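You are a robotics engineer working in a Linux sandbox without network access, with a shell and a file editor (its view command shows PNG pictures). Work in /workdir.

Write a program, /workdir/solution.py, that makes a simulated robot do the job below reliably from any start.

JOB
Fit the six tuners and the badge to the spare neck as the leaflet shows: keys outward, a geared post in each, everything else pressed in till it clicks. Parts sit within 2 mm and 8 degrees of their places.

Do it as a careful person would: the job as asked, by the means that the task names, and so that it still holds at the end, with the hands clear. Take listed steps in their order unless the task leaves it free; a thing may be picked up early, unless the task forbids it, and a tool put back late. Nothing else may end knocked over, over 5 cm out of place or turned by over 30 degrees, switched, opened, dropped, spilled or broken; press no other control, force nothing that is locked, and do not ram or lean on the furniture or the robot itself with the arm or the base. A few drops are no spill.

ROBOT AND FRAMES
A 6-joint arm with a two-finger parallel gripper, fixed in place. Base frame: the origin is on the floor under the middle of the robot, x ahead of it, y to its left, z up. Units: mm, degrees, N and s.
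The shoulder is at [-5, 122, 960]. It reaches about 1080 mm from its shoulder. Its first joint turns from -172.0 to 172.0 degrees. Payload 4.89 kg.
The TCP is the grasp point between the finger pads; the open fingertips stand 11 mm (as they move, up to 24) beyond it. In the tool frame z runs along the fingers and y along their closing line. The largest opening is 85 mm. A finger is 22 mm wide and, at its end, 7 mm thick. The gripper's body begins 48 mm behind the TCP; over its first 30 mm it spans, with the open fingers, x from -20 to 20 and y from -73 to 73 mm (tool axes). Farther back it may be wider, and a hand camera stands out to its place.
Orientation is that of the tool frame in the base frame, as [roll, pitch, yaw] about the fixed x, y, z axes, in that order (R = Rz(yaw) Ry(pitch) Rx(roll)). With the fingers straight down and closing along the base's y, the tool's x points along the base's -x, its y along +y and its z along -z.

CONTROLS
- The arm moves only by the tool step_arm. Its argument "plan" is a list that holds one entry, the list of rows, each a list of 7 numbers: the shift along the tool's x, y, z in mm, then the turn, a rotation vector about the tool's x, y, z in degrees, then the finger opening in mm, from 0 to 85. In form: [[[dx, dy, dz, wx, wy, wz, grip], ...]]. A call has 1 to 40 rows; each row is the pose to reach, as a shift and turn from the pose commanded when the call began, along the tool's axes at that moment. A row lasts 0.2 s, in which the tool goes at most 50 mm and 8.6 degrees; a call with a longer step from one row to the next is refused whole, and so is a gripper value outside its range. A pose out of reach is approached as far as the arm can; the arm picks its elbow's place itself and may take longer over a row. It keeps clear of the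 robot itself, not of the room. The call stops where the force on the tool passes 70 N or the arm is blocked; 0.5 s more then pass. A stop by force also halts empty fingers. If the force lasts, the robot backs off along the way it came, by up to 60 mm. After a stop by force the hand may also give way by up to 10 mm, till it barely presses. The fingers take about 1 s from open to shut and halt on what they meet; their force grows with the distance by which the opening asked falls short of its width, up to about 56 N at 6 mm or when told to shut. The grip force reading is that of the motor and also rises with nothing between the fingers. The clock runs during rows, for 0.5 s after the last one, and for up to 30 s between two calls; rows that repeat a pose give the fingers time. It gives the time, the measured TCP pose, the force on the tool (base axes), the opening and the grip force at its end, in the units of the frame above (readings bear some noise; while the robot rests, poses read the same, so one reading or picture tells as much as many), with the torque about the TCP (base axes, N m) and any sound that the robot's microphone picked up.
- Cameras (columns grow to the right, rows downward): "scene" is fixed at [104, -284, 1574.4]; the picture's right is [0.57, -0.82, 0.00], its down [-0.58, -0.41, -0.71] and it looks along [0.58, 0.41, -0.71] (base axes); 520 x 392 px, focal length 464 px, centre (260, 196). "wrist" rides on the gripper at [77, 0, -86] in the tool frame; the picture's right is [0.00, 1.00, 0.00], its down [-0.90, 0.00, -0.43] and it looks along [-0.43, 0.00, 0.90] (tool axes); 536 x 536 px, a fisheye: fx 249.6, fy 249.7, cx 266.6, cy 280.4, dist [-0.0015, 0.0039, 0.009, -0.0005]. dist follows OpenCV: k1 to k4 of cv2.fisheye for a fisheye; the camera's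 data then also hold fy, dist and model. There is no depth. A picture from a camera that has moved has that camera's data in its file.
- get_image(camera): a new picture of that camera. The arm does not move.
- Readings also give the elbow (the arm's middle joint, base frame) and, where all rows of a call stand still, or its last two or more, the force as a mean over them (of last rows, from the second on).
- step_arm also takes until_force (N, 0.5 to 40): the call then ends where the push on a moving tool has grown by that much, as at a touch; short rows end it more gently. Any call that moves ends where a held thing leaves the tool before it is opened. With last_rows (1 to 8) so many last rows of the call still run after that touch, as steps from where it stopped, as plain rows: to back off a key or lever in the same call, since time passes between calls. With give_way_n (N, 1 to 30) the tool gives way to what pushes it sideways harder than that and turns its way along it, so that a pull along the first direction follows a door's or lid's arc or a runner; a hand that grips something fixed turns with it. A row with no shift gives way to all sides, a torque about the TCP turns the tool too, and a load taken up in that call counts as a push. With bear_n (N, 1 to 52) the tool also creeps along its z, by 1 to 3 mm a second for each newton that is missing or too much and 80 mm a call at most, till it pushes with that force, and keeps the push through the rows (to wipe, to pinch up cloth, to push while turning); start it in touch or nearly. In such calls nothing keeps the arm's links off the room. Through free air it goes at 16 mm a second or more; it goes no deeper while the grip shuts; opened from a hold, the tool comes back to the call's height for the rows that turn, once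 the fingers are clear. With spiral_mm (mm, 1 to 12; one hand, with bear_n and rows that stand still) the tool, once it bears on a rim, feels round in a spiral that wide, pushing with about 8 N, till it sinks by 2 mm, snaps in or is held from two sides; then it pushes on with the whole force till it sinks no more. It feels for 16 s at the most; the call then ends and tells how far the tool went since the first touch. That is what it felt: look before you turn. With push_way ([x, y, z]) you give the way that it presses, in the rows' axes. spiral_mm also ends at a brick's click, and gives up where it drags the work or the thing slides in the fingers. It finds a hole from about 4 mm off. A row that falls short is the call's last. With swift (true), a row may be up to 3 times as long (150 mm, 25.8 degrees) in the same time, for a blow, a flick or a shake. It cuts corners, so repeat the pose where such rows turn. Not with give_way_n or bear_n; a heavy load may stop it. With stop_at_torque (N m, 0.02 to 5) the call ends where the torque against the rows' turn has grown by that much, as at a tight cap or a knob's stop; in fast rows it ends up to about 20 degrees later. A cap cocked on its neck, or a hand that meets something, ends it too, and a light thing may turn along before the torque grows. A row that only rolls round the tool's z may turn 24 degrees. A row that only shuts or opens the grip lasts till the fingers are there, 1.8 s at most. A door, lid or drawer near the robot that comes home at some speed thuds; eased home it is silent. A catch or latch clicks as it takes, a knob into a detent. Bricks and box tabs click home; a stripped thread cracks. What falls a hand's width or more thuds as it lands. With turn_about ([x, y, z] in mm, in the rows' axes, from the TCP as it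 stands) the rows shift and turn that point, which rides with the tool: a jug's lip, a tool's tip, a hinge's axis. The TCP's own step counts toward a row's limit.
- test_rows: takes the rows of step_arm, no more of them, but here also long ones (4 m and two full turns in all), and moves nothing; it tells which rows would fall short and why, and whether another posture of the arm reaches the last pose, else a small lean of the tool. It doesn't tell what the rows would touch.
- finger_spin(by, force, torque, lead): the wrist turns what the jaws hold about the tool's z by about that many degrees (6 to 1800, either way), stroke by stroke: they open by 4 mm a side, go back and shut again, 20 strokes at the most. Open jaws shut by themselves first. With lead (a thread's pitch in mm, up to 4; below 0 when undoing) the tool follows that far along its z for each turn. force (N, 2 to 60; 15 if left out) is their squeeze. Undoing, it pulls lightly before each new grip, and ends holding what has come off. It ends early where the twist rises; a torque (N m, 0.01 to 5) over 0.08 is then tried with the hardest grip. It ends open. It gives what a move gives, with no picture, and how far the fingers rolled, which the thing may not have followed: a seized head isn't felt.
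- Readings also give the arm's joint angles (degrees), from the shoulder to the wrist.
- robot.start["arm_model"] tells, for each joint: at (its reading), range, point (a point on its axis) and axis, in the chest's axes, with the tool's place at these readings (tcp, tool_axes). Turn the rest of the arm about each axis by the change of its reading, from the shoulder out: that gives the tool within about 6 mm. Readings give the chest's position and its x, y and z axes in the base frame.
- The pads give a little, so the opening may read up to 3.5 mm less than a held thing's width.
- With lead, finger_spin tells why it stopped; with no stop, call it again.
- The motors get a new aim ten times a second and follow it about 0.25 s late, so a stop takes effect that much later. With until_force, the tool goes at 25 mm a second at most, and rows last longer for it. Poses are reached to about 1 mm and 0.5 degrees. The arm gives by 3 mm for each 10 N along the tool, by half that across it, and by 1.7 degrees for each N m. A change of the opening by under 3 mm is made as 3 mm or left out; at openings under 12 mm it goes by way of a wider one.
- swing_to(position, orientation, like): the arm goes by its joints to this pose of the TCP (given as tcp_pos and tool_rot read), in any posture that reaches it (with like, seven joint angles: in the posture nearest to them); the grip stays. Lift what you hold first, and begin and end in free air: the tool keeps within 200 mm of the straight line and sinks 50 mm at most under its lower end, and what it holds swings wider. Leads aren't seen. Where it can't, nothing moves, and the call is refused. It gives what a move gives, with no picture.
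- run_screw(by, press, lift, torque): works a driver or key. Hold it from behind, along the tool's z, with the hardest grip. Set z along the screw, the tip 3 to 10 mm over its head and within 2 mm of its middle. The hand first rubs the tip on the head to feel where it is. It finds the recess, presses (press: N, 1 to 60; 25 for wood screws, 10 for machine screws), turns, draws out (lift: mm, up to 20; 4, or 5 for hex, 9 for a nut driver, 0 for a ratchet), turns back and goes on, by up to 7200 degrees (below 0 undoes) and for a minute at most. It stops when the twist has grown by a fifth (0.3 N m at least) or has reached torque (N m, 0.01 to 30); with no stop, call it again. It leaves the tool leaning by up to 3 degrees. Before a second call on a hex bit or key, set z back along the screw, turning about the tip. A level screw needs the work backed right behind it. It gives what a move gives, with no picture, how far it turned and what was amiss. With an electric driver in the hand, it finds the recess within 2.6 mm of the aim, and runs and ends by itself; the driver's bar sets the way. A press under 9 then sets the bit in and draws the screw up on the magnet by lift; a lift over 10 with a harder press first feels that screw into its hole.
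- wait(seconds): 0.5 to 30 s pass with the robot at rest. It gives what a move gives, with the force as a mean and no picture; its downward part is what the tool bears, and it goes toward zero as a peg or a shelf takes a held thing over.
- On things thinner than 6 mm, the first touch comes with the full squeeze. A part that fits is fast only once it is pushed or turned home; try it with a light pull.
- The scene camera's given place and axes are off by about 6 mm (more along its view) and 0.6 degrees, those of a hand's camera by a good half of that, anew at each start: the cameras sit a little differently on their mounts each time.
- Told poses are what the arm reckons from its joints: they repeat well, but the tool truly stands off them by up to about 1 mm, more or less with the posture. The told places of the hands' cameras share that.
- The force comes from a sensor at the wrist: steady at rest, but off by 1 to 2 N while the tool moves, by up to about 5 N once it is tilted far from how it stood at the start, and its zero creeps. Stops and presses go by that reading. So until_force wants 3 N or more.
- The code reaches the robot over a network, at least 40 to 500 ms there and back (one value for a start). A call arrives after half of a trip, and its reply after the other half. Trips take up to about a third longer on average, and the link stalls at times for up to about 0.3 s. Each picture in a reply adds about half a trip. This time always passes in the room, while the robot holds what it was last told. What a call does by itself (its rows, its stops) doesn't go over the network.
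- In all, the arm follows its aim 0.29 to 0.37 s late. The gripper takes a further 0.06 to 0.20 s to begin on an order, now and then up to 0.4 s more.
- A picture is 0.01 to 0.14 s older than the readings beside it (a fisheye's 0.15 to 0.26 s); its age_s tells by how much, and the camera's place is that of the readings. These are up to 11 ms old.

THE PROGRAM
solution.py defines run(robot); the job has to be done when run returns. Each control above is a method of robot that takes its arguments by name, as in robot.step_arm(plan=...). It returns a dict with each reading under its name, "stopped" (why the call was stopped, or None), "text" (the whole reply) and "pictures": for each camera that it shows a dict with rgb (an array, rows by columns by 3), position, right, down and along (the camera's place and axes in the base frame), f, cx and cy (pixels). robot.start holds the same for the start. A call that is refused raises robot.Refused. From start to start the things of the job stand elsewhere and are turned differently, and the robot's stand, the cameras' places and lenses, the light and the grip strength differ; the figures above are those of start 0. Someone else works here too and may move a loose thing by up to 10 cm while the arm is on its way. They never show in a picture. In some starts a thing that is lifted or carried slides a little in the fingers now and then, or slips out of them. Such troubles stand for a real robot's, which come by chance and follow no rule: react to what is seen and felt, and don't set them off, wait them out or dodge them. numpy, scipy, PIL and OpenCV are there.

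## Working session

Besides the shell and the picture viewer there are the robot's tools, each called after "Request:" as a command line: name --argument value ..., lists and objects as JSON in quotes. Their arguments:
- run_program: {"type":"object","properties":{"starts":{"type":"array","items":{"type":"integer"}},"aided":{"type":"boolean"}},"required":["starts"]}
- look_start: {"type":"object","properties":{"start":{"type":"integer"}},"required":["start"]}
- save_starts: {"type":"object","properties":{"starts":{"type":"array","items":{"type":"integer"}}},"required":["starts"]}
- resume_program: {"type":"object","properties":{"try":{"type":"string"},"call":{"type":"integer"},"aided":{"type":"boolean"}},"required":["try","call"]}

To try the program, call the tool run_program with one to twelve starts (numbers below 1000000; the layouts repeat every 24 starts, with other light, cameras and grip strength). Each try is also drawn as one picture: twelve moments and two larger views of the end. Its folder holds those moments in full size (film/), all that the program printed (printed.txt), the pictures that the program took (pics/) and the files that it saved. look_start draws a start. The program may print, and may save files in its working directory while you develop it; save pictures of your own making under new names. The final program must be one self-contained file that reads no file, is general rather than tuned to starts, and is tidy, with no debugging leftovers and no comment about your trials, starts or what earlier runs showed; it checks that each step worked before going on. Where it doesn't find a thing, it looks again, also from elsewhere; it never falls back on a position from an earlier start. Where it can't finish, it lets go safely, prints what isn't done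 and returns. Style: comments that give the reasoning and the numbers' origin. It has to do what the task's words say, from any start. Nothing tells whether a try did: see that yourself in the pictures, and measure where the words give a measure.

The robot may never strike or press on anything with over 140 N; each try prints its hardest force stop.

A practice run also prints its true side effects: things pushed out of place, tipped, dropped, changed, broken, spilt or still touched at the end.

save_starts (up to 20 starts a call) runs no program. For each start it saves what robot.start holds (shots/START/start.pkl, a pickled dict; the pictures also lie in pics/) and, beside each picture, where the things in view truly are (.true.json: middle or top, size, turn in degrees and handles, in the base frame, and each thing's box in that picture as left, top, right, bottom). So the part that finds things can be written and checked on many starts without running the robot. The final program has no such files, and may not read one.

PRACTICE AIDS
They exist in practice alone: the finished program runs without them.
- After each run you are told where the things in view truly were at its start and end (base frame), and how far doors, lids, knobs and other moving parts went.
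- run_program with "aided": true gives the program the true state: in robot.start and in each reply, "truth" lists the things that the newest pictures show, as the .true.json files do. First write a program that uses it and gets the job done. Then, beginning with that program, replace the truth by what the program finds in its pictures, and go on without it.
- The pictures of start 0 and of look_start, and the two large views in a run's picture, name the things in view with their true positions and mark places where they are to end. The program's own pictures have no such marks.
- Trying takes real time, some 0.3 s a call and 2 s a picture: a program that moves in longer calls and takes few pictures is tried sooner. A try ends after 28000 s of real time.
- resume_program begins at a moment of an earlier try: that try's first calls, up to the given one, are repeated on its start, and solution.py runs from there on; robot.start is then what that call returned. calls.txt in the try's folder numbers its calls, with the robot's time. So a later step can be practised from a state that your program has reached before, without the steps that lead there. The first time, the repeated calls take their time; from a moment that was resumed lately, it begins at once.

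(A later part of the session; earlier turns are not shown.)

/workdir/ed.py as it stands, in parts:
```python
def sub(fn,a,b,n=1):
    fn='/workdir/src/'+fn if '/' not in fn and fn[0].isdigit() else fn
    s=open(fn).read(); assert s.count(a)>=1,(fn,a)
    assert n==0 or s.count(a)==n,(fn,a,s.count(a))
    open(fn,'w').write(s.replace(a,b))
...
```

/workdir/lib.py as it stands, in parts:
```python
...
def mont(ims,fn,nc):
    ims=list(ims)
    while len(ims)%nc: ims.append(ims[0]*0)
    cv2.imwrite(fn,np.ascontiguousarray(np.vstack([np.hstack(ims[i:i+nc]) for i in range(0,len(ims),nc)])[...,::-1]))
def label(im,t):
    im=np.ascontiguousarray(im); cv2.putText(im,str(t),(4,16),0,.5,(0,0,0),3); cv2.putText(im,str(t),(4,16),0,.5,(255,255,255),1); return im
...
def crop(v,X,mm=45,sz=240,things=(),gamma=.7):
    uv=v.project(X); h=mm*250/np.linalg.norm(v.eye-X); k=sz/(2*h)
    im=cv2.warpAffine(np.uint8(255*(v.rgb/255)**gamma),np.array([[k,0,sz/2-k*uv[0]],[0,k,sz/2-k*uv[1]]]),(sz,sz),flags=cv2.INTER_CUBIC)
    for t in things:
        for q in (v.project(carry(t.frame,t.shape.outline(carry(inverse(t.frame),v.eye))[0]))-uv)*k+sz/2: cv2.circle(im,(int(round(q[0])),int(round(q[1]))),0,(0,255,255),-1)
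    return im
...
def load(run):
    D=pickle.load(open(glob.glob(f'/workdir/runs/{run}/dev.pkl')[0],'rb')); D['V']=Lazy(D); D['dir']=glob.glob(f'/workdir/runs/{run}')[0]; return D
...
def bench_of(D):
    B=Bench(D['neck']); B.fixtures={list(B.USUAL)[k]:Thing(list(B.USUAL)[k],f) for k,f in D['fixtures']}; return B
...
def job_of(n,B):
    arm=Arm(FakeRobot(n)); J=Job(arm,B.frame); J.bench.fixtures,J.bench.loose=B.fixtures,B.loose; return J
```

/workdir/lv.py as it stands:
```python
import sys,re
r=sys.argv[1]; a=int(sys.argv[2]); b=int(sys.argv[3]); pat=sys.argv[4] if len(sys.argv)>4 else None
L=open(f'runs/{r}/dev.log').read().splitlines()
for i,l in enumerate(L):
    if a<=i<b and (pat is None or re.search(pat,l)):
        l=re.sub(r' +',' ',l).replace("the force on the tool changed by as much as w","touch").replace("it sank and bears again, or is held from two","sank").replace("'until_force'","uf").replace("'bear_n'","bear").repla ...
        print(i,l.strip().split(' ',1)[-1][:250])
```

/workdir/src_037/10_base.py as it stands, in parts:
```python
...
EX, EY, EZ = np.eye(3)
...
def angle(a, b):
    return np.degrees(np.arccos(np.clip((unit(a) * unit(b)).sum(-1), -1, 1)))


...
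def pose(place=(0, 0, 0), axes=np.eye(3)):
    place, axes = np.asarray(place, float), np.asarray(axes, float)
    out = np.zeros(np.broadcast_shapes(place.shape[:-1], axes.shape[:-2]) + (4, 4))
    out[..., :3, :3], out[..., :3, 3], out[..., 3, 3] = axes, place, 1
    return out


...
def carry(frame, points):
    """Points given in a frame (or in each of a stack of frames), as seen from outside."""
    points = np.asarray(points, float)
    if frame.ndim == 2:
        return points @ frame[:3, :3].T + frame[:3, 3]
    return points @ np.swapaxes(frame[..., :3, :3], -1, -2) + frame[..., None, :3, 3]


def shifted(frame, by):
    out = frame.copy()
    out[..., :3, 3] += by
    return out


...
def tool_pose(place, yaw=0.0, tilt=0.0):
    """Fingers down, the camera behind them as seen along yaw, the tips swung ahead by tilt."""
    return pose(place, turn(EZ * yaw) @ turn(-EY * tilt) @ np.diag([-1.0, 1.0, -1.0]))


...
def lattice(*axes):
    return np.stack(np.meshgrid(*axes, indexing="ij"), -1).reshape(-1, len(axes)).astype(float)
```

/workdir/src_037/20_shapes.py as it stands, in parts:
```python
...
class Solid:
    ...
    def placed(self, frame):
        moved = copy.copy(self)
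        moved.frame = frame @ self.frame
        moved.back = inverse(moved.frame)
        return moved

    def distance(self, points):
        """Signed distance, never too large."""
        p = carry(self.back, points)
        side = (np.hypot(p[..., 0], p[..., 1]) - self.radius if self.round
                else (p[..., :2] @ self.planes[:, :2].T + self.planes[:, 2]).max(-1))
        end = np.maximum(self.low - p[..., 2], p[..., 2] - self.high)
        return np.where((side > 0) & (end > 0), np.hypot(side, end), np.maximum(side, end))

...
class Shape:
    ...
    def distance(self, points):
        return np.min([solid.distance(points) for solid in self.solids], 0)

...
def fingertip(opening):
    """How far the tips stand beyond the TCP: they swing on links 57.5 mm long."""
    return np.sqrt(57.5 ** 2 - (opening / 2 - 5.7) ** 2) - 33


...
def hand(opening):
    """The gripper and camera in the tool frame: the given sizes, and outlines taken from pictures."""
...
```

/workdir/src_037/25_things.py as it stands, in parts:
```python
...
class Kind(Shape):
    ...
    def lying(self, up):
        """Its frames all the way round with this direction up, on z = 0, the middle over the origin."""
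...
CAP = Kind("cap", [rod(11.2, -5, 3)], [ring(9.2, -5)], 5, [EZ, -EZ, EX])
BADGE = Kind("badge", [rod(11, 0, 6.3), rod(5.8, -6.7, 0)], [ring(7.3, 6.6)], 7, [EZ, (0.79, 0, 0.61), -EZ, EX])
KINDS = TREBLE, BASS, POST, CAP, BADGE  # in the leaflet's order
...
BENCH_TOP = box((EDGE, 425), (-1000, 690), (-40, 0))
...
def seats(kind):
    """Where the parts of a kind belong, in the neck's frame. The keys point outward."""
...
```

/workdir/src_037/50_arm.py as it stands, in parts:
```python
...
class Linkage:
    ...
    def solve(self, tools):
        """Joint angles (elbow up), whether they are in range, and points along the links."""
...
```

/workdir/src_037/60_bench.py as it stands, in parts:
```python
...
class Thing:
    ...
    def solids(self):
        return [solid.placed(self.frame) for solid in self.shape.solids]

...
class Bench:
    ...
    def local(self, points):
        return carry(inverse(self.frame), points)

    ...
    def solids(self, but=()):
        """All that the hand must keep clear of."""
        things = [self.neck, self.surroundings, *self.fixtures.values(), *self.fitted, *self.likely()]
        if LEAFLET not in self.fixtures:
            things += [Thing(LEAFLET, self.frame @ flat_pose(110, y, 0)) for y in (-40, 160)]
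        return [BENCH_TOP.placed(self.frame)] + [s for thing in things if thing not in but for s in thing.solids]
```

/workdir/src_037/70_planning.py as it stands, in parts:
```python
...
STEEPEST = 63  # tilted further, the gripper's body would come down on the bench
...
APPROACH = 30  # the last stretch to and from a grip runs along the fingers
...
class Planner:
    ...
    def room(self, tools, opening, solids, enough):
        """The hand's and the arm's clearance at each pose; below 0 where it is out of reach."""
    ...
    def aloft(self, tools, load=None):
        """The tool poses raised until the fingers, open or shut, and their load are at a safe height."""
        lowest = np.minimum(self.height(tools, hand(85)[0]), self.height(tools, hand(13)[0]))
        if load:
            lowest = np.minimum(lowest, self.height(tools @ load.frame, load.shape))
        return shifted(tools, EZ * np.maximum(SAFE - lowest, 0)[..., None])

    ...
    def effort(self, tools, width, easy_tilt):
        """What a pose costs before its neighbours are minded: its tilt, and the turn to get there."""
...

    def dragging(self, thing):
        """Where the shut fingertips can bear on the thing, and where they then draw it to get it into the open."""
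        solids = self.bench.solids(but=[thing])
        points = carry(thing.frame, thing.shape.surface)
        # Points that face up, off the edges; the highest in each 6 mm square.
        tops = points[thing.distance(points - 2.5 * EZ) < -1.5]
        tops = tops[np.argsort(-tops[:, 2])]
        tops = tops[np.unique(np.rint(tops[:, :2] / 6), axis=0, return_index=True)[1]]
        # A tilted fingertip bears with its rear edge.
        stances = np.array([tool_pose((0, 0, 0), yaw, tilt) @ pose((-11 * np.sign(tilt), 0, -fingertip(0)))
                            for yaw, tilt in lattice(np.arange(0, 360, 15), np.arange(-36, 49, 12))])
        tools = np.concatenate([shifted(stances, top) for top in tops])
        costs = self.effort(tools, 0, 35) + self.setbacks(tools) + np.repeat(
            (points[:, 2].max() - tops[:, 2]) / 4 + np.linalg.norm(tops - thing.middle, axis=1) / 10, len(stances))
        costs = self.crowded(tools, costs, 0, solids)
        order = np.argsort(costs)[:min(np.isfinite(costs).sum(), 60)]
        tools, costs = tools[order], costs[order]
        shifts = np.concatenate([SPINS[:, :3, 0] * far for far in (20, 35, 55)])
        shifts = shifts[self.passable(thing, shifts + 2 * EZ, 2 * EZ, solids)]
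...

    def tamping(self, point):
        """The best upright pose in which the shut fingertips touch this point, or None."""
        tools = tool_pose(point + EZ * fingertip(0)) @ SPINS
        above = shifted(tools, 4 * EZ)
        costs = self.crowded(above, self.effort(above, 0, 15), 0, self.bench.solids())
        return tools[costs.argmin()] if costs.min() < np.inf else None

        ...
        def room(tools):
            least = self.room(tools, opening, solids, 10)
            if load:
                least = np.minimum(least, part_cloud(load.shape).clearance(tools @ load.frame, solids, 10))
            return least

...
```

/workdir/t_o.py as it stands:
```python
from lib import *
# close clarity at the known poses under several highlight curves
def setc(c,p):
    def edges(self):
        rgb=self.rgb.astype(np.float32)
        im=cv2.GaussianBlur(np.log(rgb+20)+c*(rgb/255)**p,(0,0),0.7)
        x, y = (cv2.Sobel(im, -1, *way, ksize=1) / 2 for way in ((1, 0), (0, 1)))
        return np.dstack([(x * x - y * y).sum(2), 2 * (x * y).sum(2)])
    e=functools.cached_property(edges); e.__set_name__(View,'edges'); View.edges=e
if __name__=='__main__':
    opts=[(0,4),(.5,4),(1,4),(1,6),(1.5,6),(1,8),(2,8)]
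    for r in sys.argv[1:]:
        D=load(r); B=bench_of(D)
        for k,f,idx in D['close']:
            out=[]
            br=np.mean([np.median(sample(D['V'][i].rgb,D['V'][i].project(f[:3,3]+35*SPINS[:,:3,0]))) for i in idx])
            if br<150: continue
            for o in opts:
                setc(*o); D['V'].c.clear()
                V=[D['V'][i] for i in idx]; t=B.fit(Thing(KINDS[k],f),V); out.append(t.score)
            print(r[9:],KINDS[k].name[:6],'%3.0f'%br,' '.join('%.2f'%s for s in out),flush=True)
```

View /workdir/runs/037_start247/film.png

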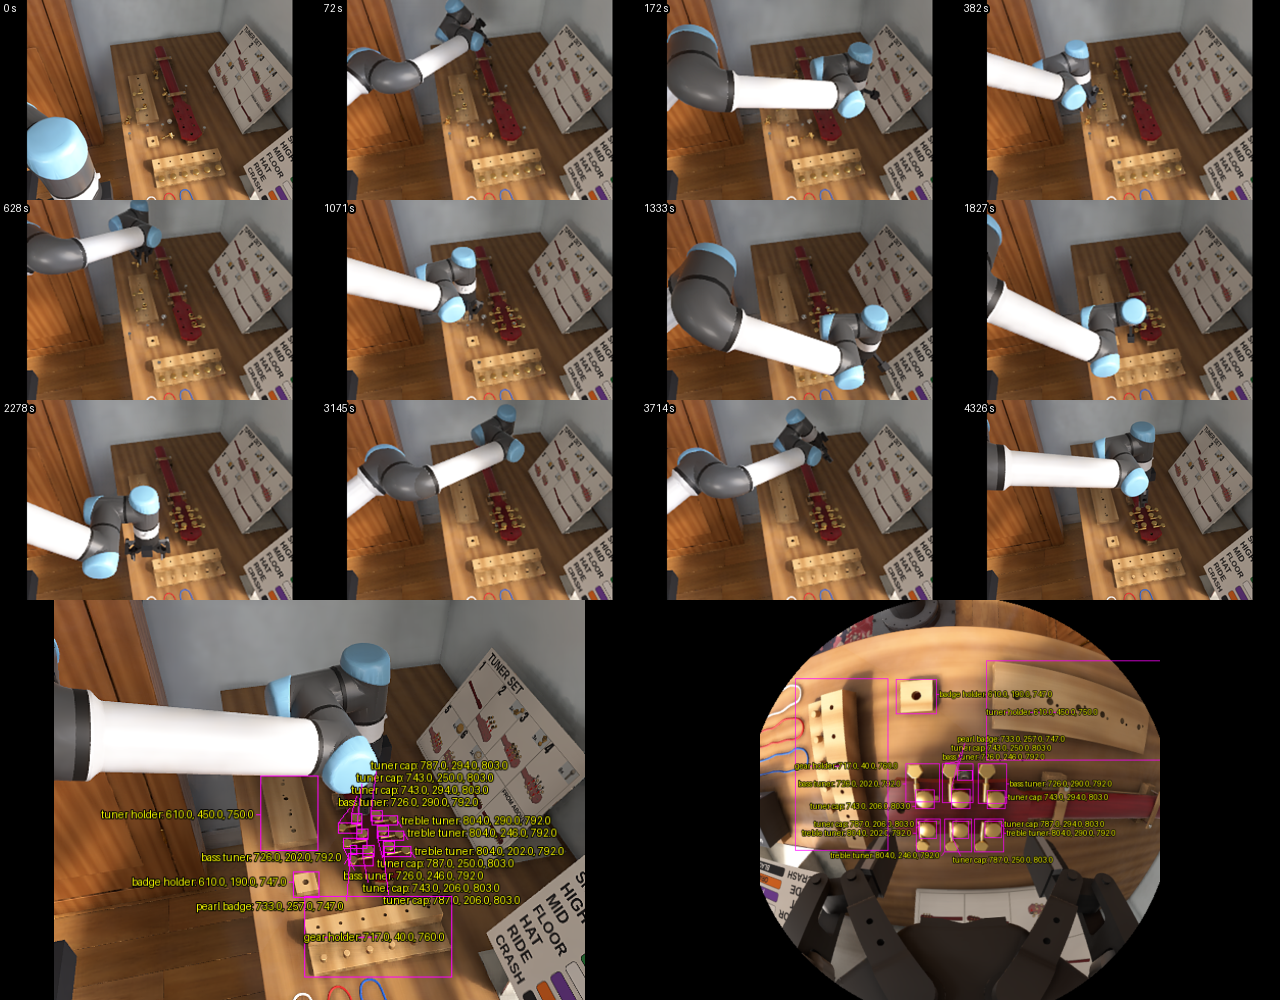

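```bash
cd /workdir; export OMP_NUM_THREADS=1 OPENBLAS_NUM_THREADS=1; python lv.py 037_start247 186 200 | cut -c1-260; cat t_q.py; cat mkres.py | cut -c1-220; cat > t_w.py <<'E'
from lib import *
D=load('037_start247'); F=D['neck']; V=D['V']; B=bench_of(D)
idx=[l for l in D['last'] if l[1]==4][-1][0]; print(idx)
for i in (idx-1,idx,idx+12,idx+13): print(i,[(B.local(x['centre']),x['tilt']) for x in D['pics'][i][3] if x['name']=='pearl badge'])
ims=[label(crop(V[i],carry(F,(-79,64,7)),60,300),i) for i in range(idx-3,idx+1)]+[label(crop(V[i],carry(F,(-32,6,7)),60,300),i) for i in range(idx+9,idx+13)]
mont(ims,'v/a.png',4)
E
python t_w.py
```

```text
186 <let_go <cap [-21.9 43.8 61.5] tilt 1 key 59 s0.56>
187 >fit_one badge
188 <inspect <badge [-79.4 64.4 6.7] tilt 180 key 90 s0.64>
189 take <plan 61.2 w12 tilt 48> -> <badge [-97.1 -130.9 12.3] tilt 106 key 141 s0.00>
190 lastlook pic171 s0.29 moved [1.2 0.6 0.] [-0. 0. 0.]
191 width 12.2 of 12
192 send#608 t1719.9 {} @[-86.4 38.8 112.] off [-0.8 148.5 3.6] tilt 40 F [-1.3, -1.5, 1.6] w 0.0 the held thing left the tool; the commanded p
193 !bring ('the badge is not in the fingers as it should be')
194 <let_go <badge [-79.9 40.3 82.5] tilt 171 key 91 s0.64>
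195 >search_for <badge [-79.9 40.3 82.5] tilt 171 key 91 s0.64>
196 <fixtures_stand True
197 found <ba [-32.5 6.5 8.3] tilt 52 key 121 s0.43> {'thorough': True}
198 <inspect <badge [-31.7 6.5 7.3] tilt 180 key 90 s0.54>
199 !bring ('there is no room to grip the badge')
from t_o import *
# the survey on a recording: python t_q.py c p runs...
c,p=float(sys.argv[1]),float(sys.argv[2])
if c>=0: setc(c,p)
for r in sys.argv[3:]:
    D=load(r); B=Bench(D['neck']); V=D['V'][:D['n']]; t0=time.time()
    B.find_fixtures(V); fx=dict((list(B.USUAL)[k],f) for k,f in D['fixtures'])
    print(r,'fix',*['%.2f/%.1f'%(t.score,np.linalg.norm((t.frame-fx[k])[:3,3])) for k,t in B.fixtures.items()])
    B.find_parts(V,KINDS); lack=[k for k in KINDS if B.lacks(k)]; B.find_parts(V,lack,thorough=True)
    T=[Thing(KINDS[k],f) for k,f in D['parts']]
    for kind in KINDS:
        tr=[];gh=[]
        for t in B.parts(kind):
            d=min(np.linalg.norm(t.middle-u.middle) for u in T if u.shape is kind)
            (tr if d<6 else gh).append(t)
        print('  ',kind.name[:6],'true',*['%.2f'%t.score for t in tr],'MISSING'*(len(tr)<len(seats(kind))),'| ghosts',*[show(B,t).replace(kind.name,'') for t in gh])
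    print('  lack',[k.name for k in lack],'%.0f s'%(time.time()-t0),flush=True)
from lib import *
run,counts,clicks=sys.argv[1],eval(sys.argv[2]),int(sys.argv[3])
D=load(run)
open('dev_res.py','w').write(f'''
def _run(robot):
    arm=Arm(robot); arm.mount=np.array({D['mount'].tolist()}); F=np.array({D['neck'].tolist()})
    job=Job(arm,F); B=job.bench
    B.fixtures={{list(B.USUAL)[k]:Thing(list(B.USUAL)[k],np.array(f),0.6) for k,f in {[(k,f.tolist()) for k,f in D['fixtures']]}}}
    B.fitted=[Thing(k,F@s,.3) for k,n in zip(KINDS,{counts}) for s in seats(k)[:n]]; arm.clicks={clicks}
    try:
        for kind in KINDS:
            while B.vacant(kind): job.fit_one(kind)
        job.go_over(); print('All fitted')
    finally: job.withdraw()
''')
171
170 []
171 []
183 []
184 []
```

View /workdir/v/a.png

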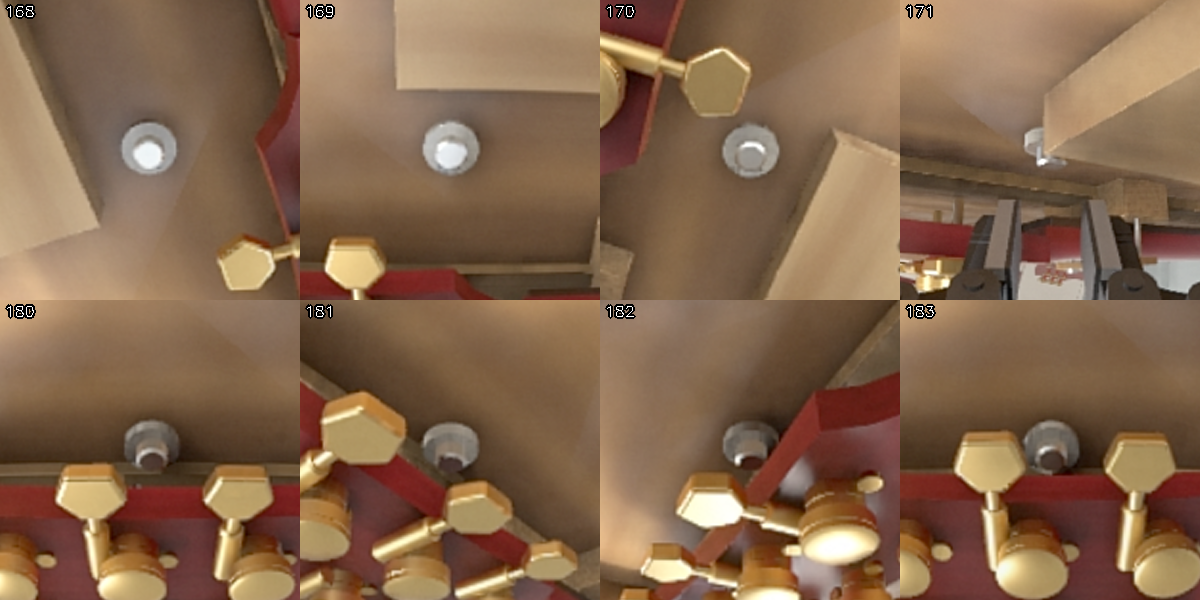

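```bash
cd /workdir; export OMP_NUM_THREADS=1 OPENBLAS_NUM_THREADS=1; ls shots | tr '\n' ' '; cat t_p.py | head -30; cat > t_y.py <<'E'
from lib import *
import inspect,re as _re
D=load('037_start247'); F=D['neck']; B=bench_of(D); J=job_of(7,B); B=J.bench; P=J.planner
B.fitted=[Thing(q,F@s) for q in KINDS[:4] for s in seats(q)]
src=open('src/70_planning.py').read()
def variant(top,steep):
    global STEEPEST
    s=src[src.index('    def dragging'):src.index('    def tamping')].replace('np.arange(-36, 49, 12)',f'np.r_[np.arange(-36,49,12),np.arange(54,{top}+1,6)]')
    ns={}; exec('class X:\n'+s,globals(),ns); Planner.dragging=ns['X'].dragging; STEEPEST=steep
for top,steep in ((48,63),(60,63),(72,75)):
    variant(top,steep)
    for x in (-45,-38,-32,-25,-18,-10):
        row=[]
        for kind,up in ((BADGE,-EZ),(BADGE,EZ),(CAP,EZ)):
            t=Thing(kind,F@shifted(kind.lying(up)[0],(x,6,0)),.5); B.loose=[t]; r='-'
            for P.slim in (0,4,8,12):
                p=P.dragging(t)
                if p.cost<np.inf: r=f'{p.cost:.0f}/slim{P.slim}/t{angle(p.pick[:3,2],-EZ):.0f}'; break
            row.append(r)
        print(top,x,row,flush=True)
E
timeout 560 python t_y.py
```

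```text
0 1 10 11 12 120 121 122 123 124 125 126 127 128 129 13 130 131 132 133 134 135 136 137 138 139 14 140 141 142 143 144 145 146 147 148 149 15 150 151 152 153 154 155 156 157 158 159 16 160 161 162 163 164 165 166 167 168 169 17 170 171 172 173 174 175 176 177 178 18 19 2 20 21 212 213 217 22 23 3 4 5 56 58 6 61 7 8 9 99 # play the job's planning through on the detected layouts, without the robot
from lib import *
import resource
def settle(kind,f):
    levers=kind.surface.mean(0)-kind.hull; u=u0=f[2,:3]
    if kind.keyed and angle(kind.ups[:8],u).min()<9: u=kind.ups[angle(kind.ups[:8],u).argmin()]
    else:
      for _ in range(600):
        h=levers@u; w=np.exp((h-h.max())/.1); u=unit(u-.002*w@levers/w.sum())
    R=f[:3,:3]@swing(u,u0); m=carry(f,kind.middle); return pose(m-R@kind.middle,R)
def det(s):
    F,fx,L=pickle.load(open(f'/workdir/det/{s}.pkl','rb')); B=Bench(F)
    B.fixtures={list(B.USUAL)[k]:Thing(list(B.USUAL)[k],f) for k,f in fx}; B.loose=[Thing(KINDS[k],f,c) for k,f,c in L]; B.admit([])
    return job_of(s,B)
def play(s,only=None):
    J=det(s); B=J.bench; Pl=J.planner; out=[]; T0=time.time()
    def bring(x,seat,detour):
        t0=time.time(); k=x.shape
        p,a=J.plan(x,seat,detour); b=a if a.cost<p.cost else p
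        o=show(B,x).replace(' tuner','')+f" {'fit' if b is p else 'aside' if b.width else 'DRAG'}(%.0f w%d t%.0f/%.0f%s)"%(b.cost,b.width,angle(b.pick[:3,2],-EZ),angle((b.target@inverse(x.frame)@b.pick)[:3,2],-EZ),' SLIM' if Pl.slim else '')
        B.loose.remove(x)
        if b is p: B.fitted.append(Thing(k,seat))
        else:
            y=Thing(k,b.target,x.score)
            if b.width:
                if B.in_socket(y): y=Thing(k,shifted(b.target,-6*EZ),x.score)
                else: o+=' rel%.0f h%.0f'%(angle(b.target[:3,2],EZ),Pl.height(b.target,k)); g=settle(k,b.target); y=Thing(k,shifted(g,-EZ*Pl.height(g,k)),x.score)
            B.loose.append(y); o+=f'->{B.local(y.middle).round()[:2]} {angle(y.frame[:3,2],EZ):.0f}'
        if (b is not p and not (k is POST and b.cost<9)) or b.cost>16 or time.time()-t0>15: out.append('   '+o+' %.0fs'%(time.time()-t0))
    def persist(step,done,tries):
48 -45 ['137/slim4/t48', '84/slim8/t48', '112/slim0/t48']
48 -38 ['146/slim8/t48', '-', '78/slim8/t48']
48 -32 ['-', '-', '-']
48 -25 ['-', '-', '-']
48 -18 ['-', '-', '-']
48 -10 ['-', '-', '-']
60 -45 ['137/slim4/t48', '84/slim8/t48', '112/slim0/t48']
60 -38 ['146/slim8/t48', '-', '78/slim8/t48']
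60 -32 ['-', '-', '152/slim12/t54']
60 -25 ['-', '-', '-']
60 -18 ['-', '-', '-']
60 -10 ['-', '-', '-']
72 -45 ['137/slim4/t48', '84/slim8/t48', '112/slim0/t48']
72 -38 ['146/slim8/t48', '-', '78/slim8/t48']
72 -32 ['-', '-', '152/slim12/t54']
72 -25 ['-', '-', '-']
72 -18 ['-', '-', '-']
72 -10 ['-', '-', '-']
```

```bash
cd /workdir; export OMP_NUM_THREADS=1 OPENBLAS_NUM_THREADS=1; cat > t_z.py <<'E'
from lib import *
D=load('037_start247'); F=D['neck']; B=bench_of(D); J=job_of(7,B); B=J.bench; P=J.planner
B.fitted=[Thing(q,F@s) for q in KINDS[:4] for s in seats(q)]
groups={'bench':[BENCH_TOP.placed(F)],'neck':B.neck.solids,'keys':[s for t in B.fitted for s in t.solids],'fix':[s for t in B.fixtures.values() for s in t.solids]}
for top in ((-34,6,13),(-41,6,6.7)):
  for yaw in (0,-15,-30):
    for tilt in (42,48,54,60,66,72):
        T=F@shifted(tool_pose((0,0,0),yaw,tilt)@pose((-11,0,-fingertip(0))),top)
        j,fine,links=P.arm.linkage.solve(T)
        o=f'{top} yaw {yaw} tilt {tilt} fine {fine} j4 {j[3]:.0f} j5 {j[4]:.0f}'
        for n,S in groups.items():
            o+=f' | {n} '+' '.join('%.0f'%min(s.distance(carry(T,sh.surface)).min() for s in S) for sh in hand(0))+' arm %.0f'%(min(s.distance(links).min() for s in S)-55)
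        print(o)
print(P.arm.linkage.limits, P.arm.linkage.hand, P.arm.linkage.link)
E
python t_z.py
```

```text
(-34, 6, 13) yaw 0 tilt 42 fine True j4 197 j5 99 | bench 13 33 26 arm 79 | neck -8 -1 40 arm 129 | keys -2 -3 20 arm 108 | fix 52 41 18 arm 74
(-34, 6, 13) yaw 0 tilt 48 fine True j4 207 j5 100 | bench 13 31 12 arm 55 | neck -8 2 42 arm 127 | keys -2 -2 20 arm 109 | fix 48 35 17 arm 59
(-34, 6, 13) yaw 0 tilt 54 fine True j4 217 j5 102 | bench 13 28 -3 arm 33 | neck -7 2 44 arm 130 | keys -2 -3 22 arm 111 | fix 45 28 17 arm 48
(-34, 6, 13) yaw 0 tilt 60 fine True j4 226 j5 103 | bench 13 25 -17 arm 15 | neck -6 6 47 arm 133 | keys -2 -2 24 arm 113 | fix 42 21 17 arm 41
(-34, 6, 13) yaw 0 tilt 66 fine True j4 235 j5 104 | bench 13 21 -20 arm -14 | neck -5 9 50 arm 137 | keys 0 -2 26 arm 116 | fix 39 14 14 arm 39
(-34, 6, 13) yaw 0 tilt 72 fine True j4 243 j5 105 | bench 13 17 -20 arm -43 | neck -4 13 53 arm 141 | keys 2 1 29 arm 120 | fix 37 7 7 arm 25
(-34, 6, 13) yaw -15 tilt 42 fine True j4 190 j5 111 | bench 13 33 26 arm 85 | neck -8 -2 33 arm 122 | keys -2 -2 15 arm 105 | fix 51 41 6 arm 73
(-34, 6, 13) yaw -15 tilt 48 fine True j4 199 j5 114 | bench 13 31 12 arm 61 | neck -8 -2 34 arm 123 | keys -2 -2 15 arm 105 | fix 48 36 -9 arm 54
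(-34, 6, 13) yaw -15 tilt 54 fine True j4 208 j5 117 | bench 13 28 -3 arm 38 | neck -8 2 37 arm 125 | keys -2 -1 15 arm 106 | fix 44 30 -10 arm 38
(-34, 6, 13) yaw -15 tilt 60 fine True j4 217 j5 120 | bench 13 25 -17 arm 18 | neck -7 2 38 arm 128 | keys -1 -2 17 arm 107 | fix 41 24 -9 arm 25
(-34, 6, 13) yaw -15 tilt 66 fine True j4 226 j5 123 | bench 13 21 -20 arm -11 | neck -5 5 40 arm 131 | keys 1 -3 17 arm 110 | fix 39 17 -10 arm 20
(-34, 6, 13) yaw -15 tilt 72 fine True j4 234 j5 125 | bench 13 17 -20 arm -42 | neck -5 9 43 arm 134 | keys 3 -1 20 arm 113 | fix 37 9 -9 arm 17
(-34, 6, 13) yaw -30 tilt 42 fine True j4 178 j5 121 | bench 13 33 26 arm 98 | neck -8 -5 24 arm 113 | keys -2 -4 12 arm 97 | fix 51 40 6 arm 92
(-34, 6, 13) yaw -30 tilt 48 fine True j4 185 j5 126 | bench 13 31 12 arm 73 | neck -8 -3 24 arm 112 | keys -2 -1 12 arm 94 | fix 48 36 -9 arm 77
(-34, 6, 13) yaw -30 tilt 54 fine True j4 193 j5 131 | bench 13 28 -3 arm 47 | neck -8 -3 24 arm 111 | keys -2 -2 12 arm 92 | fix 44 30 -10 arm 56
(-34, 6, 13) yaw -30 tilt 60 fine True j4 201 j5 135 | bench 13 25 -17 arm 22 | neck -7 -0 25 arm 112 | keys -0 -1 14 arm 91 | fix 41 24 -9 arm 31
(-34, 6, 13) yaw -30 tilt 66 fine True j4 210 j5 139 | bench 13 21 -20 arm -2 | neck -6 -0 27 arm 113 | keys 2 -0 15 arm 92 | fix 38 18 -10 arm 8
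(-34, 6, 13) yaw -30 tilt 72 fine True j4 219 j5 143 | bench 13 17 -20 arm -35 | neck -5 3 29 arm 114 | keys 4 -1 17 arm 93 | fix 36 10 -9 arm -8
(-41, 6, 6.7) yaw 0 tilt 42 fine True j4 198 j5 99 | bench 7 27 20 arm 75 | neck -3 0 40 arm 126 | keys -0 -2 20 arm 108 | fix 43 31 17 arm 72
(-41, 6, 6.7) yaw 0 tilt 48 fine True j4 208 j5 100 | bench 7 25 5 arm 53 | neck -2 5 43 arm 129 | keys 1 -2 21 arm 110 | fix 40 25 17 arm 59
(-41, 6, 6.7) yaw 0 tilt 54 fine True j4 218 j5 102 | bench 7 22 -9 arm 33 | neck -1 9 46 arm 133 | keys 3 -2 24 arm 113 | fix 36 19 17 arm 50
(-41, 6, 6.7) yaw 0 tilt 60 fine True j4 227 j5 103 | bench 7 19 -20 arm 9 | neck 1 12 50 arm 137 | keys 5 -2 26 arm 117 | fix 34 12 15 arm 45
(-41, 6, 6.7) yaw 0 tilt 66 fine True j4 236 j5 104 | bench 7 15 -20 arm -19 | neck 2 16 54 arm 142 | keys 7 3 30 arm 121 | fix 32 6 8 arm 38
(-41, 6, 6.7) yaw 0 tilt 72 fine True j4 244 j5 105 | bench 7 11 -19 arm -44 | neck 3 20 59 arm 147 | keys 9 7 35 arm 125 | fix 31 -1 1 arm 20
(-41, 6, 6.7) yaw -15 tilt 42 fine True j4 191 j5 111 | bench 7 27 20 arm 81 | neck -4 -3 34 arm 122 | keys 1 -1 14 arm 105 | fix 42 33 -1 arm 70
(-41, 6, 6.7) yaw -15 tilt 48 fine True j4 200 j5 115 | bench 7 25 5 arm 59 | neck -3 1 36 arm 125 | keys 2 -1 15 arm 106 | fix 39 28 -9 arm 53
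(-41, 6, 6.7) yaw -15 tilt 54 fine True j4 209 j5 118 | bench 7 22 -9 arm 37 | neck -1 5 38 arm 128 | keys 4 -2 16 arm 108 | fix 37 22 -10 arm 39
(-41, 6, 6.7) yaw -15 tilt 60 fine True j4 218 j5 121 | bench 7 19 -20 arm 13 | neck -0 9 41 arm 132 | keys 6 -1 19 arm 111 | fix 34 16 -10 arm 29
(-41, 6, 6.7) yaw -15 tilt 66 fine True j4 227 j5 123 | bench 7 15 -20 arm -17 | neck 1 12 44 arm 136 | keys 8 -1 21 arm 114 | fix 32 9 -10 arm 26
(-41, 6, 6.7) yaw -15 tilt 72 fine True j4 235 j5 126 | bench 7 11 -19 arm -48 | neck 2 16 48 arm 140 | keys 10 3 25 arm 119 | fix 31 1 -10 arm 17
(-41, 6, 6.7) yaw -30 tilt 42 fine True j4 179 j5 121 | bench 7 27 20 arm 93 | neck -5 -3 24 arm 113 | keys 0 -1 11 arm 96 | fix 43 32 -1 arm 87
(-41, 6, 6.7) yaw -30 tilt 48 fine True j4 187 j5 126 | bench 7 25 5 arm 69 | neck -3 -3 25 arm 113 | keys 2 -0 10 arm 95 | fix 40 28 -9 arm 72
(-41, 6, 6.7) yaw -30 tilt 54 fine True j4 194 j5 131 | bench 7 22 -9 arm 45 | neck -2 0 28 arm 114 | keys 4 -2 13 arm 94 | fix 37 23 -10 arm 53
(-41, 6, 6.7) yaw -30 tilt 60 fine True j4 202 j5 135 | bench 7 19 -20 arm 22 | neck -1 4 29 arm 115 | keys 6 -2 13 arm 95 | fix 34 16 -10 arm 30
(-41, 6, 6.7) yaw -30 tilt 66 fine True j4 211 j5 140 | bench 7 15 -20 arm -8 | neck 1 7 31 arm 117 | keys 8 -3 16 arm 96 | fix 33 10 -10 arm 10
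(-41, 6, 6.7) yaw -30 tilt 72 fine True j4 220 j5 143 | bench 7 11 -19 arm -41 | neck 2 10 34 arm 120 | keys 10 1 18 arm 99 | fix 31 3 -10 arm -2
[[-170.  170.]
 [ -95.  112.]
 [   2.  164.]
 [ -66.  273.]
 [-170.  170.]
 [-175.  175.]] 241.97774 99.94989589909304
```

```bash
cd /workdir; export OMP_NUM_THREADS=1 OPENBLAS_NUM_THREADS=1; sed -i "s/for yaw in (0,-15,-30):/for yaw in (180,165):/; s/for tilt in (42,48,54,60,66,72):/for tilt in (-48,-54,-60,-66,-72,-78):/; s/pose((-11,0,/pose((11,0,/" t_z.py; python t_z.py | head -24; sed -i "s/f'np.r_\[np.arange(-36,49,12),np.arange(54,{top}+1,6)\]'/f'np.r_[np.arange(-{top},-47,6),np.arange(-36,49,12)]'/; s/((48,63),(60,63),(72,75))/((60,63),(72,75))/" t_y.py; timeout 500 python t_y.py
```

```text
(-34, 6, 13) yaw 180 tilt -48 fine False j4 207 j5 100 | bench 13 31 48 arm 55 | neck -8 2 42 arm 127 | keys -2 -2 20 arm 109 | fix 48 35 30 arm 59
(-34, 6, 13) yaw 180 tilt -54 fine False j4 217 j5 102 | bench 13 28 37 arm 33 | neck -7 2 44 arm 130 | keys -2 -3 22 arm 111 | fix 45 28 20 arm 48
(-34, 6, 13) yaw 180 tilt -60 fine False j4 226 j5 103 | bench 13 25 25 arm 15 | neck -6 6 47 arm 133 | keys -2 -2 24 arm 113 | fix 42 21 12 arm 41
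(-34, 6, 13) yaw 180 tilt -66 fine False j4 235 j5 104 | bench 13 21 13 arm -14 | neck -5 9 50 arm 137 | keys 0 -2 26 arm 116 | fix 39 14 11 arm 39
(-34, 6, 13) yaw 180 tilt -72 fine False j4 243 j5 105 | bench 13 17 2 arm -43 | neck -4 13 53 arm 141 | keys 2 1 29 arm 120 | fix 37 7 7 arm 25
(-34, 6, 13) yaw 180 tilt -78 fine False j4 250 j5 106 | bench 13 13 -10 arm -54 | neck -3 16 57 arm 145 | keys 4 5 33 arm 124 | fix 36 -1 1 arm 8
(-34, 6, 13) yaw 165 tilt -48 fine True j4 199 j5 114 | bench 13 31 48 arm 61 | neck -8 -2 34 arm 123 | keys -2 -2 14 arm 105 | fix 48 36 28 arm 54
(-34, 6, 13) yaw 165 tilt -54 fine True j4 208 j5 117 | bench 13 28 37 arm 38 | neck -8 2 37 arm 125 | keys -2 -1 15 arm 106 | fix 44 30 16 arm 38
(-34, 6, 13) yaw 165 tilt -60 fine True j4 217 j5 120 | bench 13 25 25 arm 18 | neck -7 2 38 arm 128 | keys -1 -2 16 arm 107 | fix 41 24 5 arm 25
(-34, 6, 13) yaw 165 tilt -66 fine True j4 226 j5 123 | bench 13 21 13 arm -11 | neck -5 5 40 arm 131 | keys 1 -3 17 arm 110 | fix 39 17 -7 arm 20
(-34, 6, 13) yaw 165 tilt -72 fine True j4 234 j5 125 | bench 13 17 2 arm -42 | neck -5 9 43 arm 134 | keys 3 -1 20 arm 113 | fix 37 10 -9 arm 17
(-34, 6, 13) yaw 165 tilt -78 fine False j4 242 j5 127 | bench 13 13 -10 arm -72 | neck -4 12 46 arm 138 | keys 6 0 23 arm 117 | fix 36 1 -9 arm 4
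(-41, 6, 6.7) yaw 180 tilt -48 fine False j4 208 j5 100 | bench 7 25 42 arm 53 | neck -2 5 43 arm 129 | keys 1 -2 21 arm 110 | fix 40 25 24 arm 59
(-41, 6, 6.7) yaw 180 tilt -54 fine False j4 218 j5 102 | bench 7 22 30 arm 33 | neck -1 9 46 arm 133 | keys 3 -2 24 arm 113 | fix 36 19 15 arm 50
(-41, 6, 6.7) yaw 180 tilt -60 fine False j4 227 j5 103 | bench 7 19 19 arm 9 | neck 1 12 50 arm 137 | keys 5 -2 26 arm 117 | fix 34 12 11 arm 45
(-41, 6, 6.7) yaw 180 tilt -66 fine False j4 236 j5 104 | bench 7 15 7 arm -19 | neck 2 16 54 arm 142 | keys 7 3 30 arm 121 | fix 32 6 8 arm 38
(-41, 6, 6.7) yaw 180 tilt -72 fine False j4 244 j5 105 | bench 7 11 -5 arm -44 | neck 3 20 59 arm 147 | keys 9 7 35 arm 125 | fix 31 -1 1 arm 20
(-41, 6, 6.7) yaw 180 tilt -78 fine False j4 252 j5 106 | bench 7 6 -16 arm -47 | neck 4 23 63 arm 151 | keys 11 12 40 arm 130 | fix 30 -7 0 arm 8
(-41, 6, 6.7) yaw 165 tilt -48 fine True j4 200 j5 115 | bench 7 25 42 arm 59 | neck -3 1 36 arm 125 | keys 2 -1 15 arm 106 | fix 39 28 21 arm 53
(-41, 6, 6.7) yaw 165 tilt -54 fine True j4 209 j5 118 | bench 7 22 30 arm 37 | neck -1 5 38 arm 128 | keys 4 -2 16 arm 108 | fix 37 22 10 arm 39
(-41, 6, 6.7) yaw 165 tilt -60 fine True j4 218 j5 121 | bench 7 19 19 arm 13 | neck -0 9 41 arm 132 | keys 6 -1 19 arm 111 | fix 34 16 -1 arm 29
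(-41, 6, 6.7) yaw 165 tilt -66 fine True j4 227 j5 123 | bench 7 15 7 arm -17 | neck 1 12 44 arm 136 | keys 8 -1 21 arm 114 | fix 32 9 -8 arm 26
(-41, 6, 6.7) yaw 165 tilt -72 fine True j4 235 j5 126 | bench 7 11 -5 arm -48 | neck 2 16 48 arm 140 | keys 10 3 25 arm 119 | fix 31 2 -10 arm 17
(-41, 6, 6.7) yaw 165 tilt -78 fine False j4 243 j5 127 | bench 7 6 -16 arm -71 | neck 3 19 52 arm 144 | keys 12 9 29 arm 123 | fix 30 -5 -10 arm 3
60 -45 ['136/slim4/t54', '77/slim4/t60', '90/slim0/t60']
60 -38 ['122/slim8/t60', '114/slim8/t60', '85/slim4/t54']
60 -32 ['170/slim8/t60', '-', '156/slim4/t60']
60 -25 ['-', '-', '-']
60 -18 ['-', '-', '-']
60 -10 ['-', '-', '-']
72 -45 ['136/slim4/t54', '77/slim4/t60', '90/slim0/t60']
72 -38 ['122/slim8/t60', '114/slim8/t60', '85/slim4/t54']
72 -32 ['170/slim8/t60', '-', '156/slim4/t60']
72 -25 ['-', '-', '-']
72 -18 ['-', '-', '-']
72 -10 ['-', '-', '-']
```

```bash
cd /workdir; export OMP_NUM_THREADS=1 OPENBLAS_NUM_THREADS=1; python - <<'E'
from ed import *
sub('70_planning.py','''        # A tilted fingertip bears with its rear edge.
''','''        # A tilted fingertip bears with its rear edge. With the camera on top it can lean far enough to get under things.
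''')
sub('70_planning.py','np.arange(-36, 49, 12))])','np.arange(-60, 49, 12))])')
E
awk 'length>120{print FILENAME": "FNR}' src/*.py; sed -n 605,650p runs/037_start247/calls.txt | cut -c1-110
```

```text
src/70_planning.py: 357
605 1711.9 s step_arm
606 1713.7 s step_arm
607 1718.9 s step_arm
608 1719.9 s step_arm
609 1721.5 s step_arm
610 1726.4 s step_arm
611 1728.5 s step_arm
612 1728.7 s get_image
613 1733.8 s step_arm
614 1736.5 s step_arm
615 1736.7 s get_image
616 1740.8 s step_arm
617 1741.0 s get_image
618 1743.0 s step_arm
619 1743.2 s get_image
620 1745.2 s step_arm
621 1745.5 s get_image
622 1748.1 s step_arm
623 1748.3 s get_image
624 1750.3 s step_arm
625 1750.5 s get_image
626 1775.6 s step_arm
627 1775.9 s get_image
628 1779.6 s step_arm
629 1779.8 s get_image
630 1784.1 s step_arm
631 1784.3 s get_image
632 1818.7 s step_arm
633 1819.0 s get_image
634 1822.0 s step_arm
635 1822.3 s get_image
636 1826.9 s step_arm
637 1827.2 s get_image
638 1862.3 s step_arm
639 1862.7 s get_image
640 1865.8 s step_arm
641 1866.0 s get_image
642 1870.8 s step_arm
643 1871.0 s get_image
644 1906.2 s step_arm
645 1906.5 s get_image
646 1909.7 s step_arm
647 1909.9 s get_image
648 1914.5 s step_arm
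649 1914.7 s get_image
650 1949.8 s step_arm
```

```bash
cd /workdir; export OMP_NUM_THREADS=1 OPENBLAS_NUM_THREADS=1; python - <<'E'
from ed import *
sub('70_planning.py','''        # A tilted fingertip bears with its rear edge. With the camera on top it can lean far enough to get under things.
''','''        # A tilted fingertip bears with its rear edge. With the camera on top, it leans far enough to get under things.
''')
E
awk 'length>120{print FILENAME": "FNR}' src/*.py; python mkres.py 037_start247 "(3,3,6,6,0)" 12; cat src/*.py dev.py dev_res.py > solution.py
```

```text
(no output)
```

Request:
resume_program --try "037_start247" --call 625 --aided true

```text
start 247: the program ran to its end; ended at 4837 s after 1432 calls; force stops 0; side effects: none; picture: runs/038_start247/film.png
truly, at the start (base frame, mm): geared post middle [600.0, 251.0, 762.0], turned 172.0 degrees; geared post middle [662.0, 242.0, 762.0], turned -122.0 degrees; geared post middle [955.0, 412.0, 762.0], turned 99.0 degrees; geared post middle [824.0, 446.0, 762.0], turned 133.0 degrees; geared post middle [828.0, 189.0, 762.0], turned 145.0 degrees; geared post middle [522.0, 226.0, 762.0], turned -178.0 degrees; treble tuner middle [721.0, 461.0, 752.0], turned 10.0 degrees; treble tuner middle [522.0, 326.0, 750.0], turned -10.0 degrees; treble tuner middle [674.0, 199.0, 752.0], turned 121.0 degrees; bass tuner middle [703.0, 592.0, 750.0], turned -14.0 degrees; bass tuner middle [593.0, 472.0, 762.0], turned -90.0 degrees; bass tuner middle [593.0, 372.0, 762.0], turned -90.0 degrees; tuner cap middle [609.0, 17.0, 763.0], turned -91.0 degrees; tuner cap middle [652.0, 17.0, 763.0], turned -91.0 degrees; tuner cap middle [695.0, 16.0, 763.0], turned -91.0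 degrees; tuner cap middle [738.0, 16.0, 763.0], turned -91.0 degrees
truly, at the end (base frame, mm): treble tuner middle [804.0, 246.0, 792.0], turned -90.0 degrees; treble tuner middle [804.0, 202.0, 792.0], turned -91.0 degrees; treble tuner middle [804.0, 290.0, 792.0], turned -92.0 degrees; bass tuner middle [726.0, 202.0, 792.0], turned -89.0 degrees; bass tuner middle [726.0, 246.0, 792.0], turned -90.0 degrees; bass tuner middle [726.0, 290.0, 792.0], turned -89.0 degrees; tuner cap middle [743.0, 294.0, 803.0], turned -121.0 degrees; tuner cap middle [787.0, 250.0, 803.0], turned -106.0 degrees; tuner cap middle [743.0, 206.0, 803.0], turned -136.0 degrees; tuner cap middle [743.0, 250.0, 803.0], turned -120.0 degrees; tuner cap middle [787.0, 294.0, 803.0], turned -107.0 degrees; tuner cap middle [787.0, 206.0, 803.0], turned -106.0 degrees; pearl badge middle [733.0, 257.0, 747.0], turned 170.0 degrees; badge holder middle [610.0, 190.0, 747.0], turned -90.0 degrees; gear holder middle [717.0, 40.0, 760.0], turned -91.0 degrees; tuner holder middle [610.0, 450.0, 750.0], turned -90.0 degrees
Setback: there is no badge where one was expected.
Setback: there is no room to grip the badge.
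Setback: there is no room to grip the badge.
Setback: no loose badge is to be seen.
Setback: no loose badge is to be seen.
Setback: there is no room to grip the badge.
Setback: no loose badge is to be seen.
Setback: no loose badge is to be seen.
Setback: there is no room to grip the badge.
Setback: there is no badge where one was expected.
Setback: no loose badge is to be seen.
Setback: there is no room to grip the badge.
Setback: there is no badge where one was expected.
Setback: there is no badge where one was expected.
Setback: no loose badge is to be seen.
Setback: there is no room to grip the badge.
Setback: no loose badge is to be seen.
Setback: there is no badge where one was expected.
Setback: there is no room to grip the badge.
Setback: there is no badge where one was expected.
Setback: no loose badge is to be seen.
Setback: there is no room to grip the badge.
Setback: there is no badge where one was expected.
Setback: no loose badge is to be seen.
Setback: there is no room to grip the badge.
)
         ~~~~^^^^^^^
  File "solution.py", line 2267, in _run
    while B.vacant(kind): job.fit_one(kind)
                          ~~~~~~~~~~~^^^^^^
  File "solution.py", line 2193, in w
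    try: r = fn(self, *a, **k)
             ~~^^^^^^^^^^^^^^^
  File "solution.py", line 2128, in fit_one
    raise Setback(f"a {kind.name} could not be fitted")
<run_path>.Setback: a badge could not be fitted
```

```bash
cd /workdir; export OMP_NUM_THREADS=1 OPENBLAS_NUM_THREADS=1; python lv.py 038_start247 0 24 | cut -c1-200; cat > t_y.py <<'E'
from lib import *
D=load('037_start247'); F=D['neck']; B=bench_of(D); J=job_of(7,B); B=J.bench; P=J.planner
B.fitted=[Thing(q,F@s) for q in KINDS[:4] for s in seats(q)]
groups={'bench':[BENCH_TOP.placed(F)],'neck':B.neck.solids,'keys':[s for t in B.fitted for s in t.solids],'fix':[s for t in B.fixtures.values() for s in t.solids]}
t=Thing(BADGE,F@shifted(BADGE.lying(-EZ)[0],(-32,6.5,0.5)),.5); B.loose=[t]; S=B.solids(but=[t])
points=carry(t.frame,t.shape.surface); tops=points[t.distance(points-2.5*EZ)<-1.5]; tops=tops[np.argsort(-tops[:,2])]
tops=tops[np.unique(np.rint(tops[:,:2]/6),axis=0,return_index=True)[1]]; print(B.local(tops))
L=lattice(np.arange(0,360,15),np.arange(-60,49,12))
st=np.array([tool_pose((0,0,0),y,k)@pose((-11*np.sign(k),0,-fingertip(0))) for y,k in L])
for P.slim in (4,8,12):
  for top in list(tops[np.argsort(B.local(tops)[:,0])[:3]])+[carry(F,(-41,6.5,7))]:
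    T=shifted(st,top); e=P.effort(T,0,35); back=T@pose(-APPROACH*EZ)
    R=np.array([P.room(x,0,S,7) for x in (T,back,P.aloft(back))]); r=np.where(np.isfinite(e),R.min(0),-9); k=r.argmax()
    print(P.slim,B.local(top),L[k],R[:,k], 'best first',L[np.where(np.isfinite(e),R[0],-9).argmax()],R[:,np.where(np.isfinite(e),R[0],-9).argmax()])
E
python t_y.py
```

```text
0 neck [765.1 249.9 740.] -0.0874579755886628 mount [71.9 -1.5 -84.2]
1 >fit_one badge
2 >survey
3 found <ba [-35.8 4.6 6.1] tilt 0 key 90 s0.30>
4 !inspect ('there is no badge where one was expected')
5 >survey
6 found <ba [-35.8 3.2 6.5] tilt 0 key 90 s0.47>
7 <inspect <badge [-35.2 5.1 6.3] tilt 0 key 90 s0.30>
8 !bring ('there is no room to grip the badge')
9 <inspect <badge [-32.5 6.7 6.3] tilt 0 key 90 s0.37>
10 !bring ('there is no room to grip the badge')
11 >survey
12 found
13 found {'thorough': True}
14 seated [87, 88, 89] False
15 >survey
16 found
17 found {'thorough': True}
18 seated [117, 118, 119] False
19 >survey
20 found <ba [-34.5 3.1 6.5] tilt 0 key 90 s0.46>
21 found <ba [-34.5 3.1 6.5] tilt 0 key 90 s0.46> {'thorough': True}
22 seated [147, 148, 149] False
23 <inspect <badge [-36.3 5.1 6.4] tilt 0 key 90 s0.34>
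[[-37.1  -0.4   6.8]
 [-37.1   6.8   6.8]
 [-37.1  11.6   6.8]
 [-32.3  -2.8   6.8]
 [-32.8   2.4  13.5]
 [-32.8   9.6  13.5]
 [-34.7  11.6   6.8]
 [-25.1   2.    6.8]
 [-28.    7.2  13.5]
 [-25.1  11.6   6.8]
 [-22.7   6.8   6.8]]
4 [-37.1  -0.4   6.8] [165. -60.] [-2.3  5.2  7. ] best first [165. -60.] [-2.3  5.2  7. ]
4 [-37.1   6.8   6.8] [165. -60.] [-2.3  3.8  7. ] best first [165. -60.] [-2.3  3.8  7. ]
4 [-37.1  11.6   6.8] [165. -60.] [-2.3  1.2  7. ] best first [165. -60.] [-2.3  1.2  7. ]
4 [-41.    6.5   7. ] [165. -60.] [-2.1  5.8  7. ] best first [165. -60.] [-2.1  5.8  7. ]
8 [-37.1  -0.4   6.8] [165. -60.] [-1.6  5.2  7. ] best first [165. -60.] [-1.6  5.2  7. ]
8 [-37.1   6.8   6.8] [165. -60.] [-1.5  3.8  7. ] best first [165. -60.] [-1.5  3.8  7. ]
8 [-37.1  11.6   6.8] [165. -60.] [-1.5  1.2  7. ] best first [165. -60.] [-1.5  1.2  7. ]
8 [-41.    6.5   7. ] [165. -60.] [-0.1  5.8  7. ] best first [165. -60.] [-0.1  5.8  7. ]
12 [-37.1  -0.4   6.8] [165. -60.] [-1.6  5.2  7. ] best first [165. -60.] [-1.6  5.2  7. ]
12 [-37.1   6.8   6.8] [165. -60.] [-1.5  3.8  7. ] best first [165. -60.] [-1.5  3.8  7. ]
12 [-37.1  11.6   6.8] [165. -60.] [-1.5  1.2  7. ] best first [165. -60.] [-1.5  1.2  7. ]
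12 [-41.    6.5   7. ] [165. -60.] [-0.1  5.8  7. ] best first [165. -60.] [-0.1  5.8  7. ]
```

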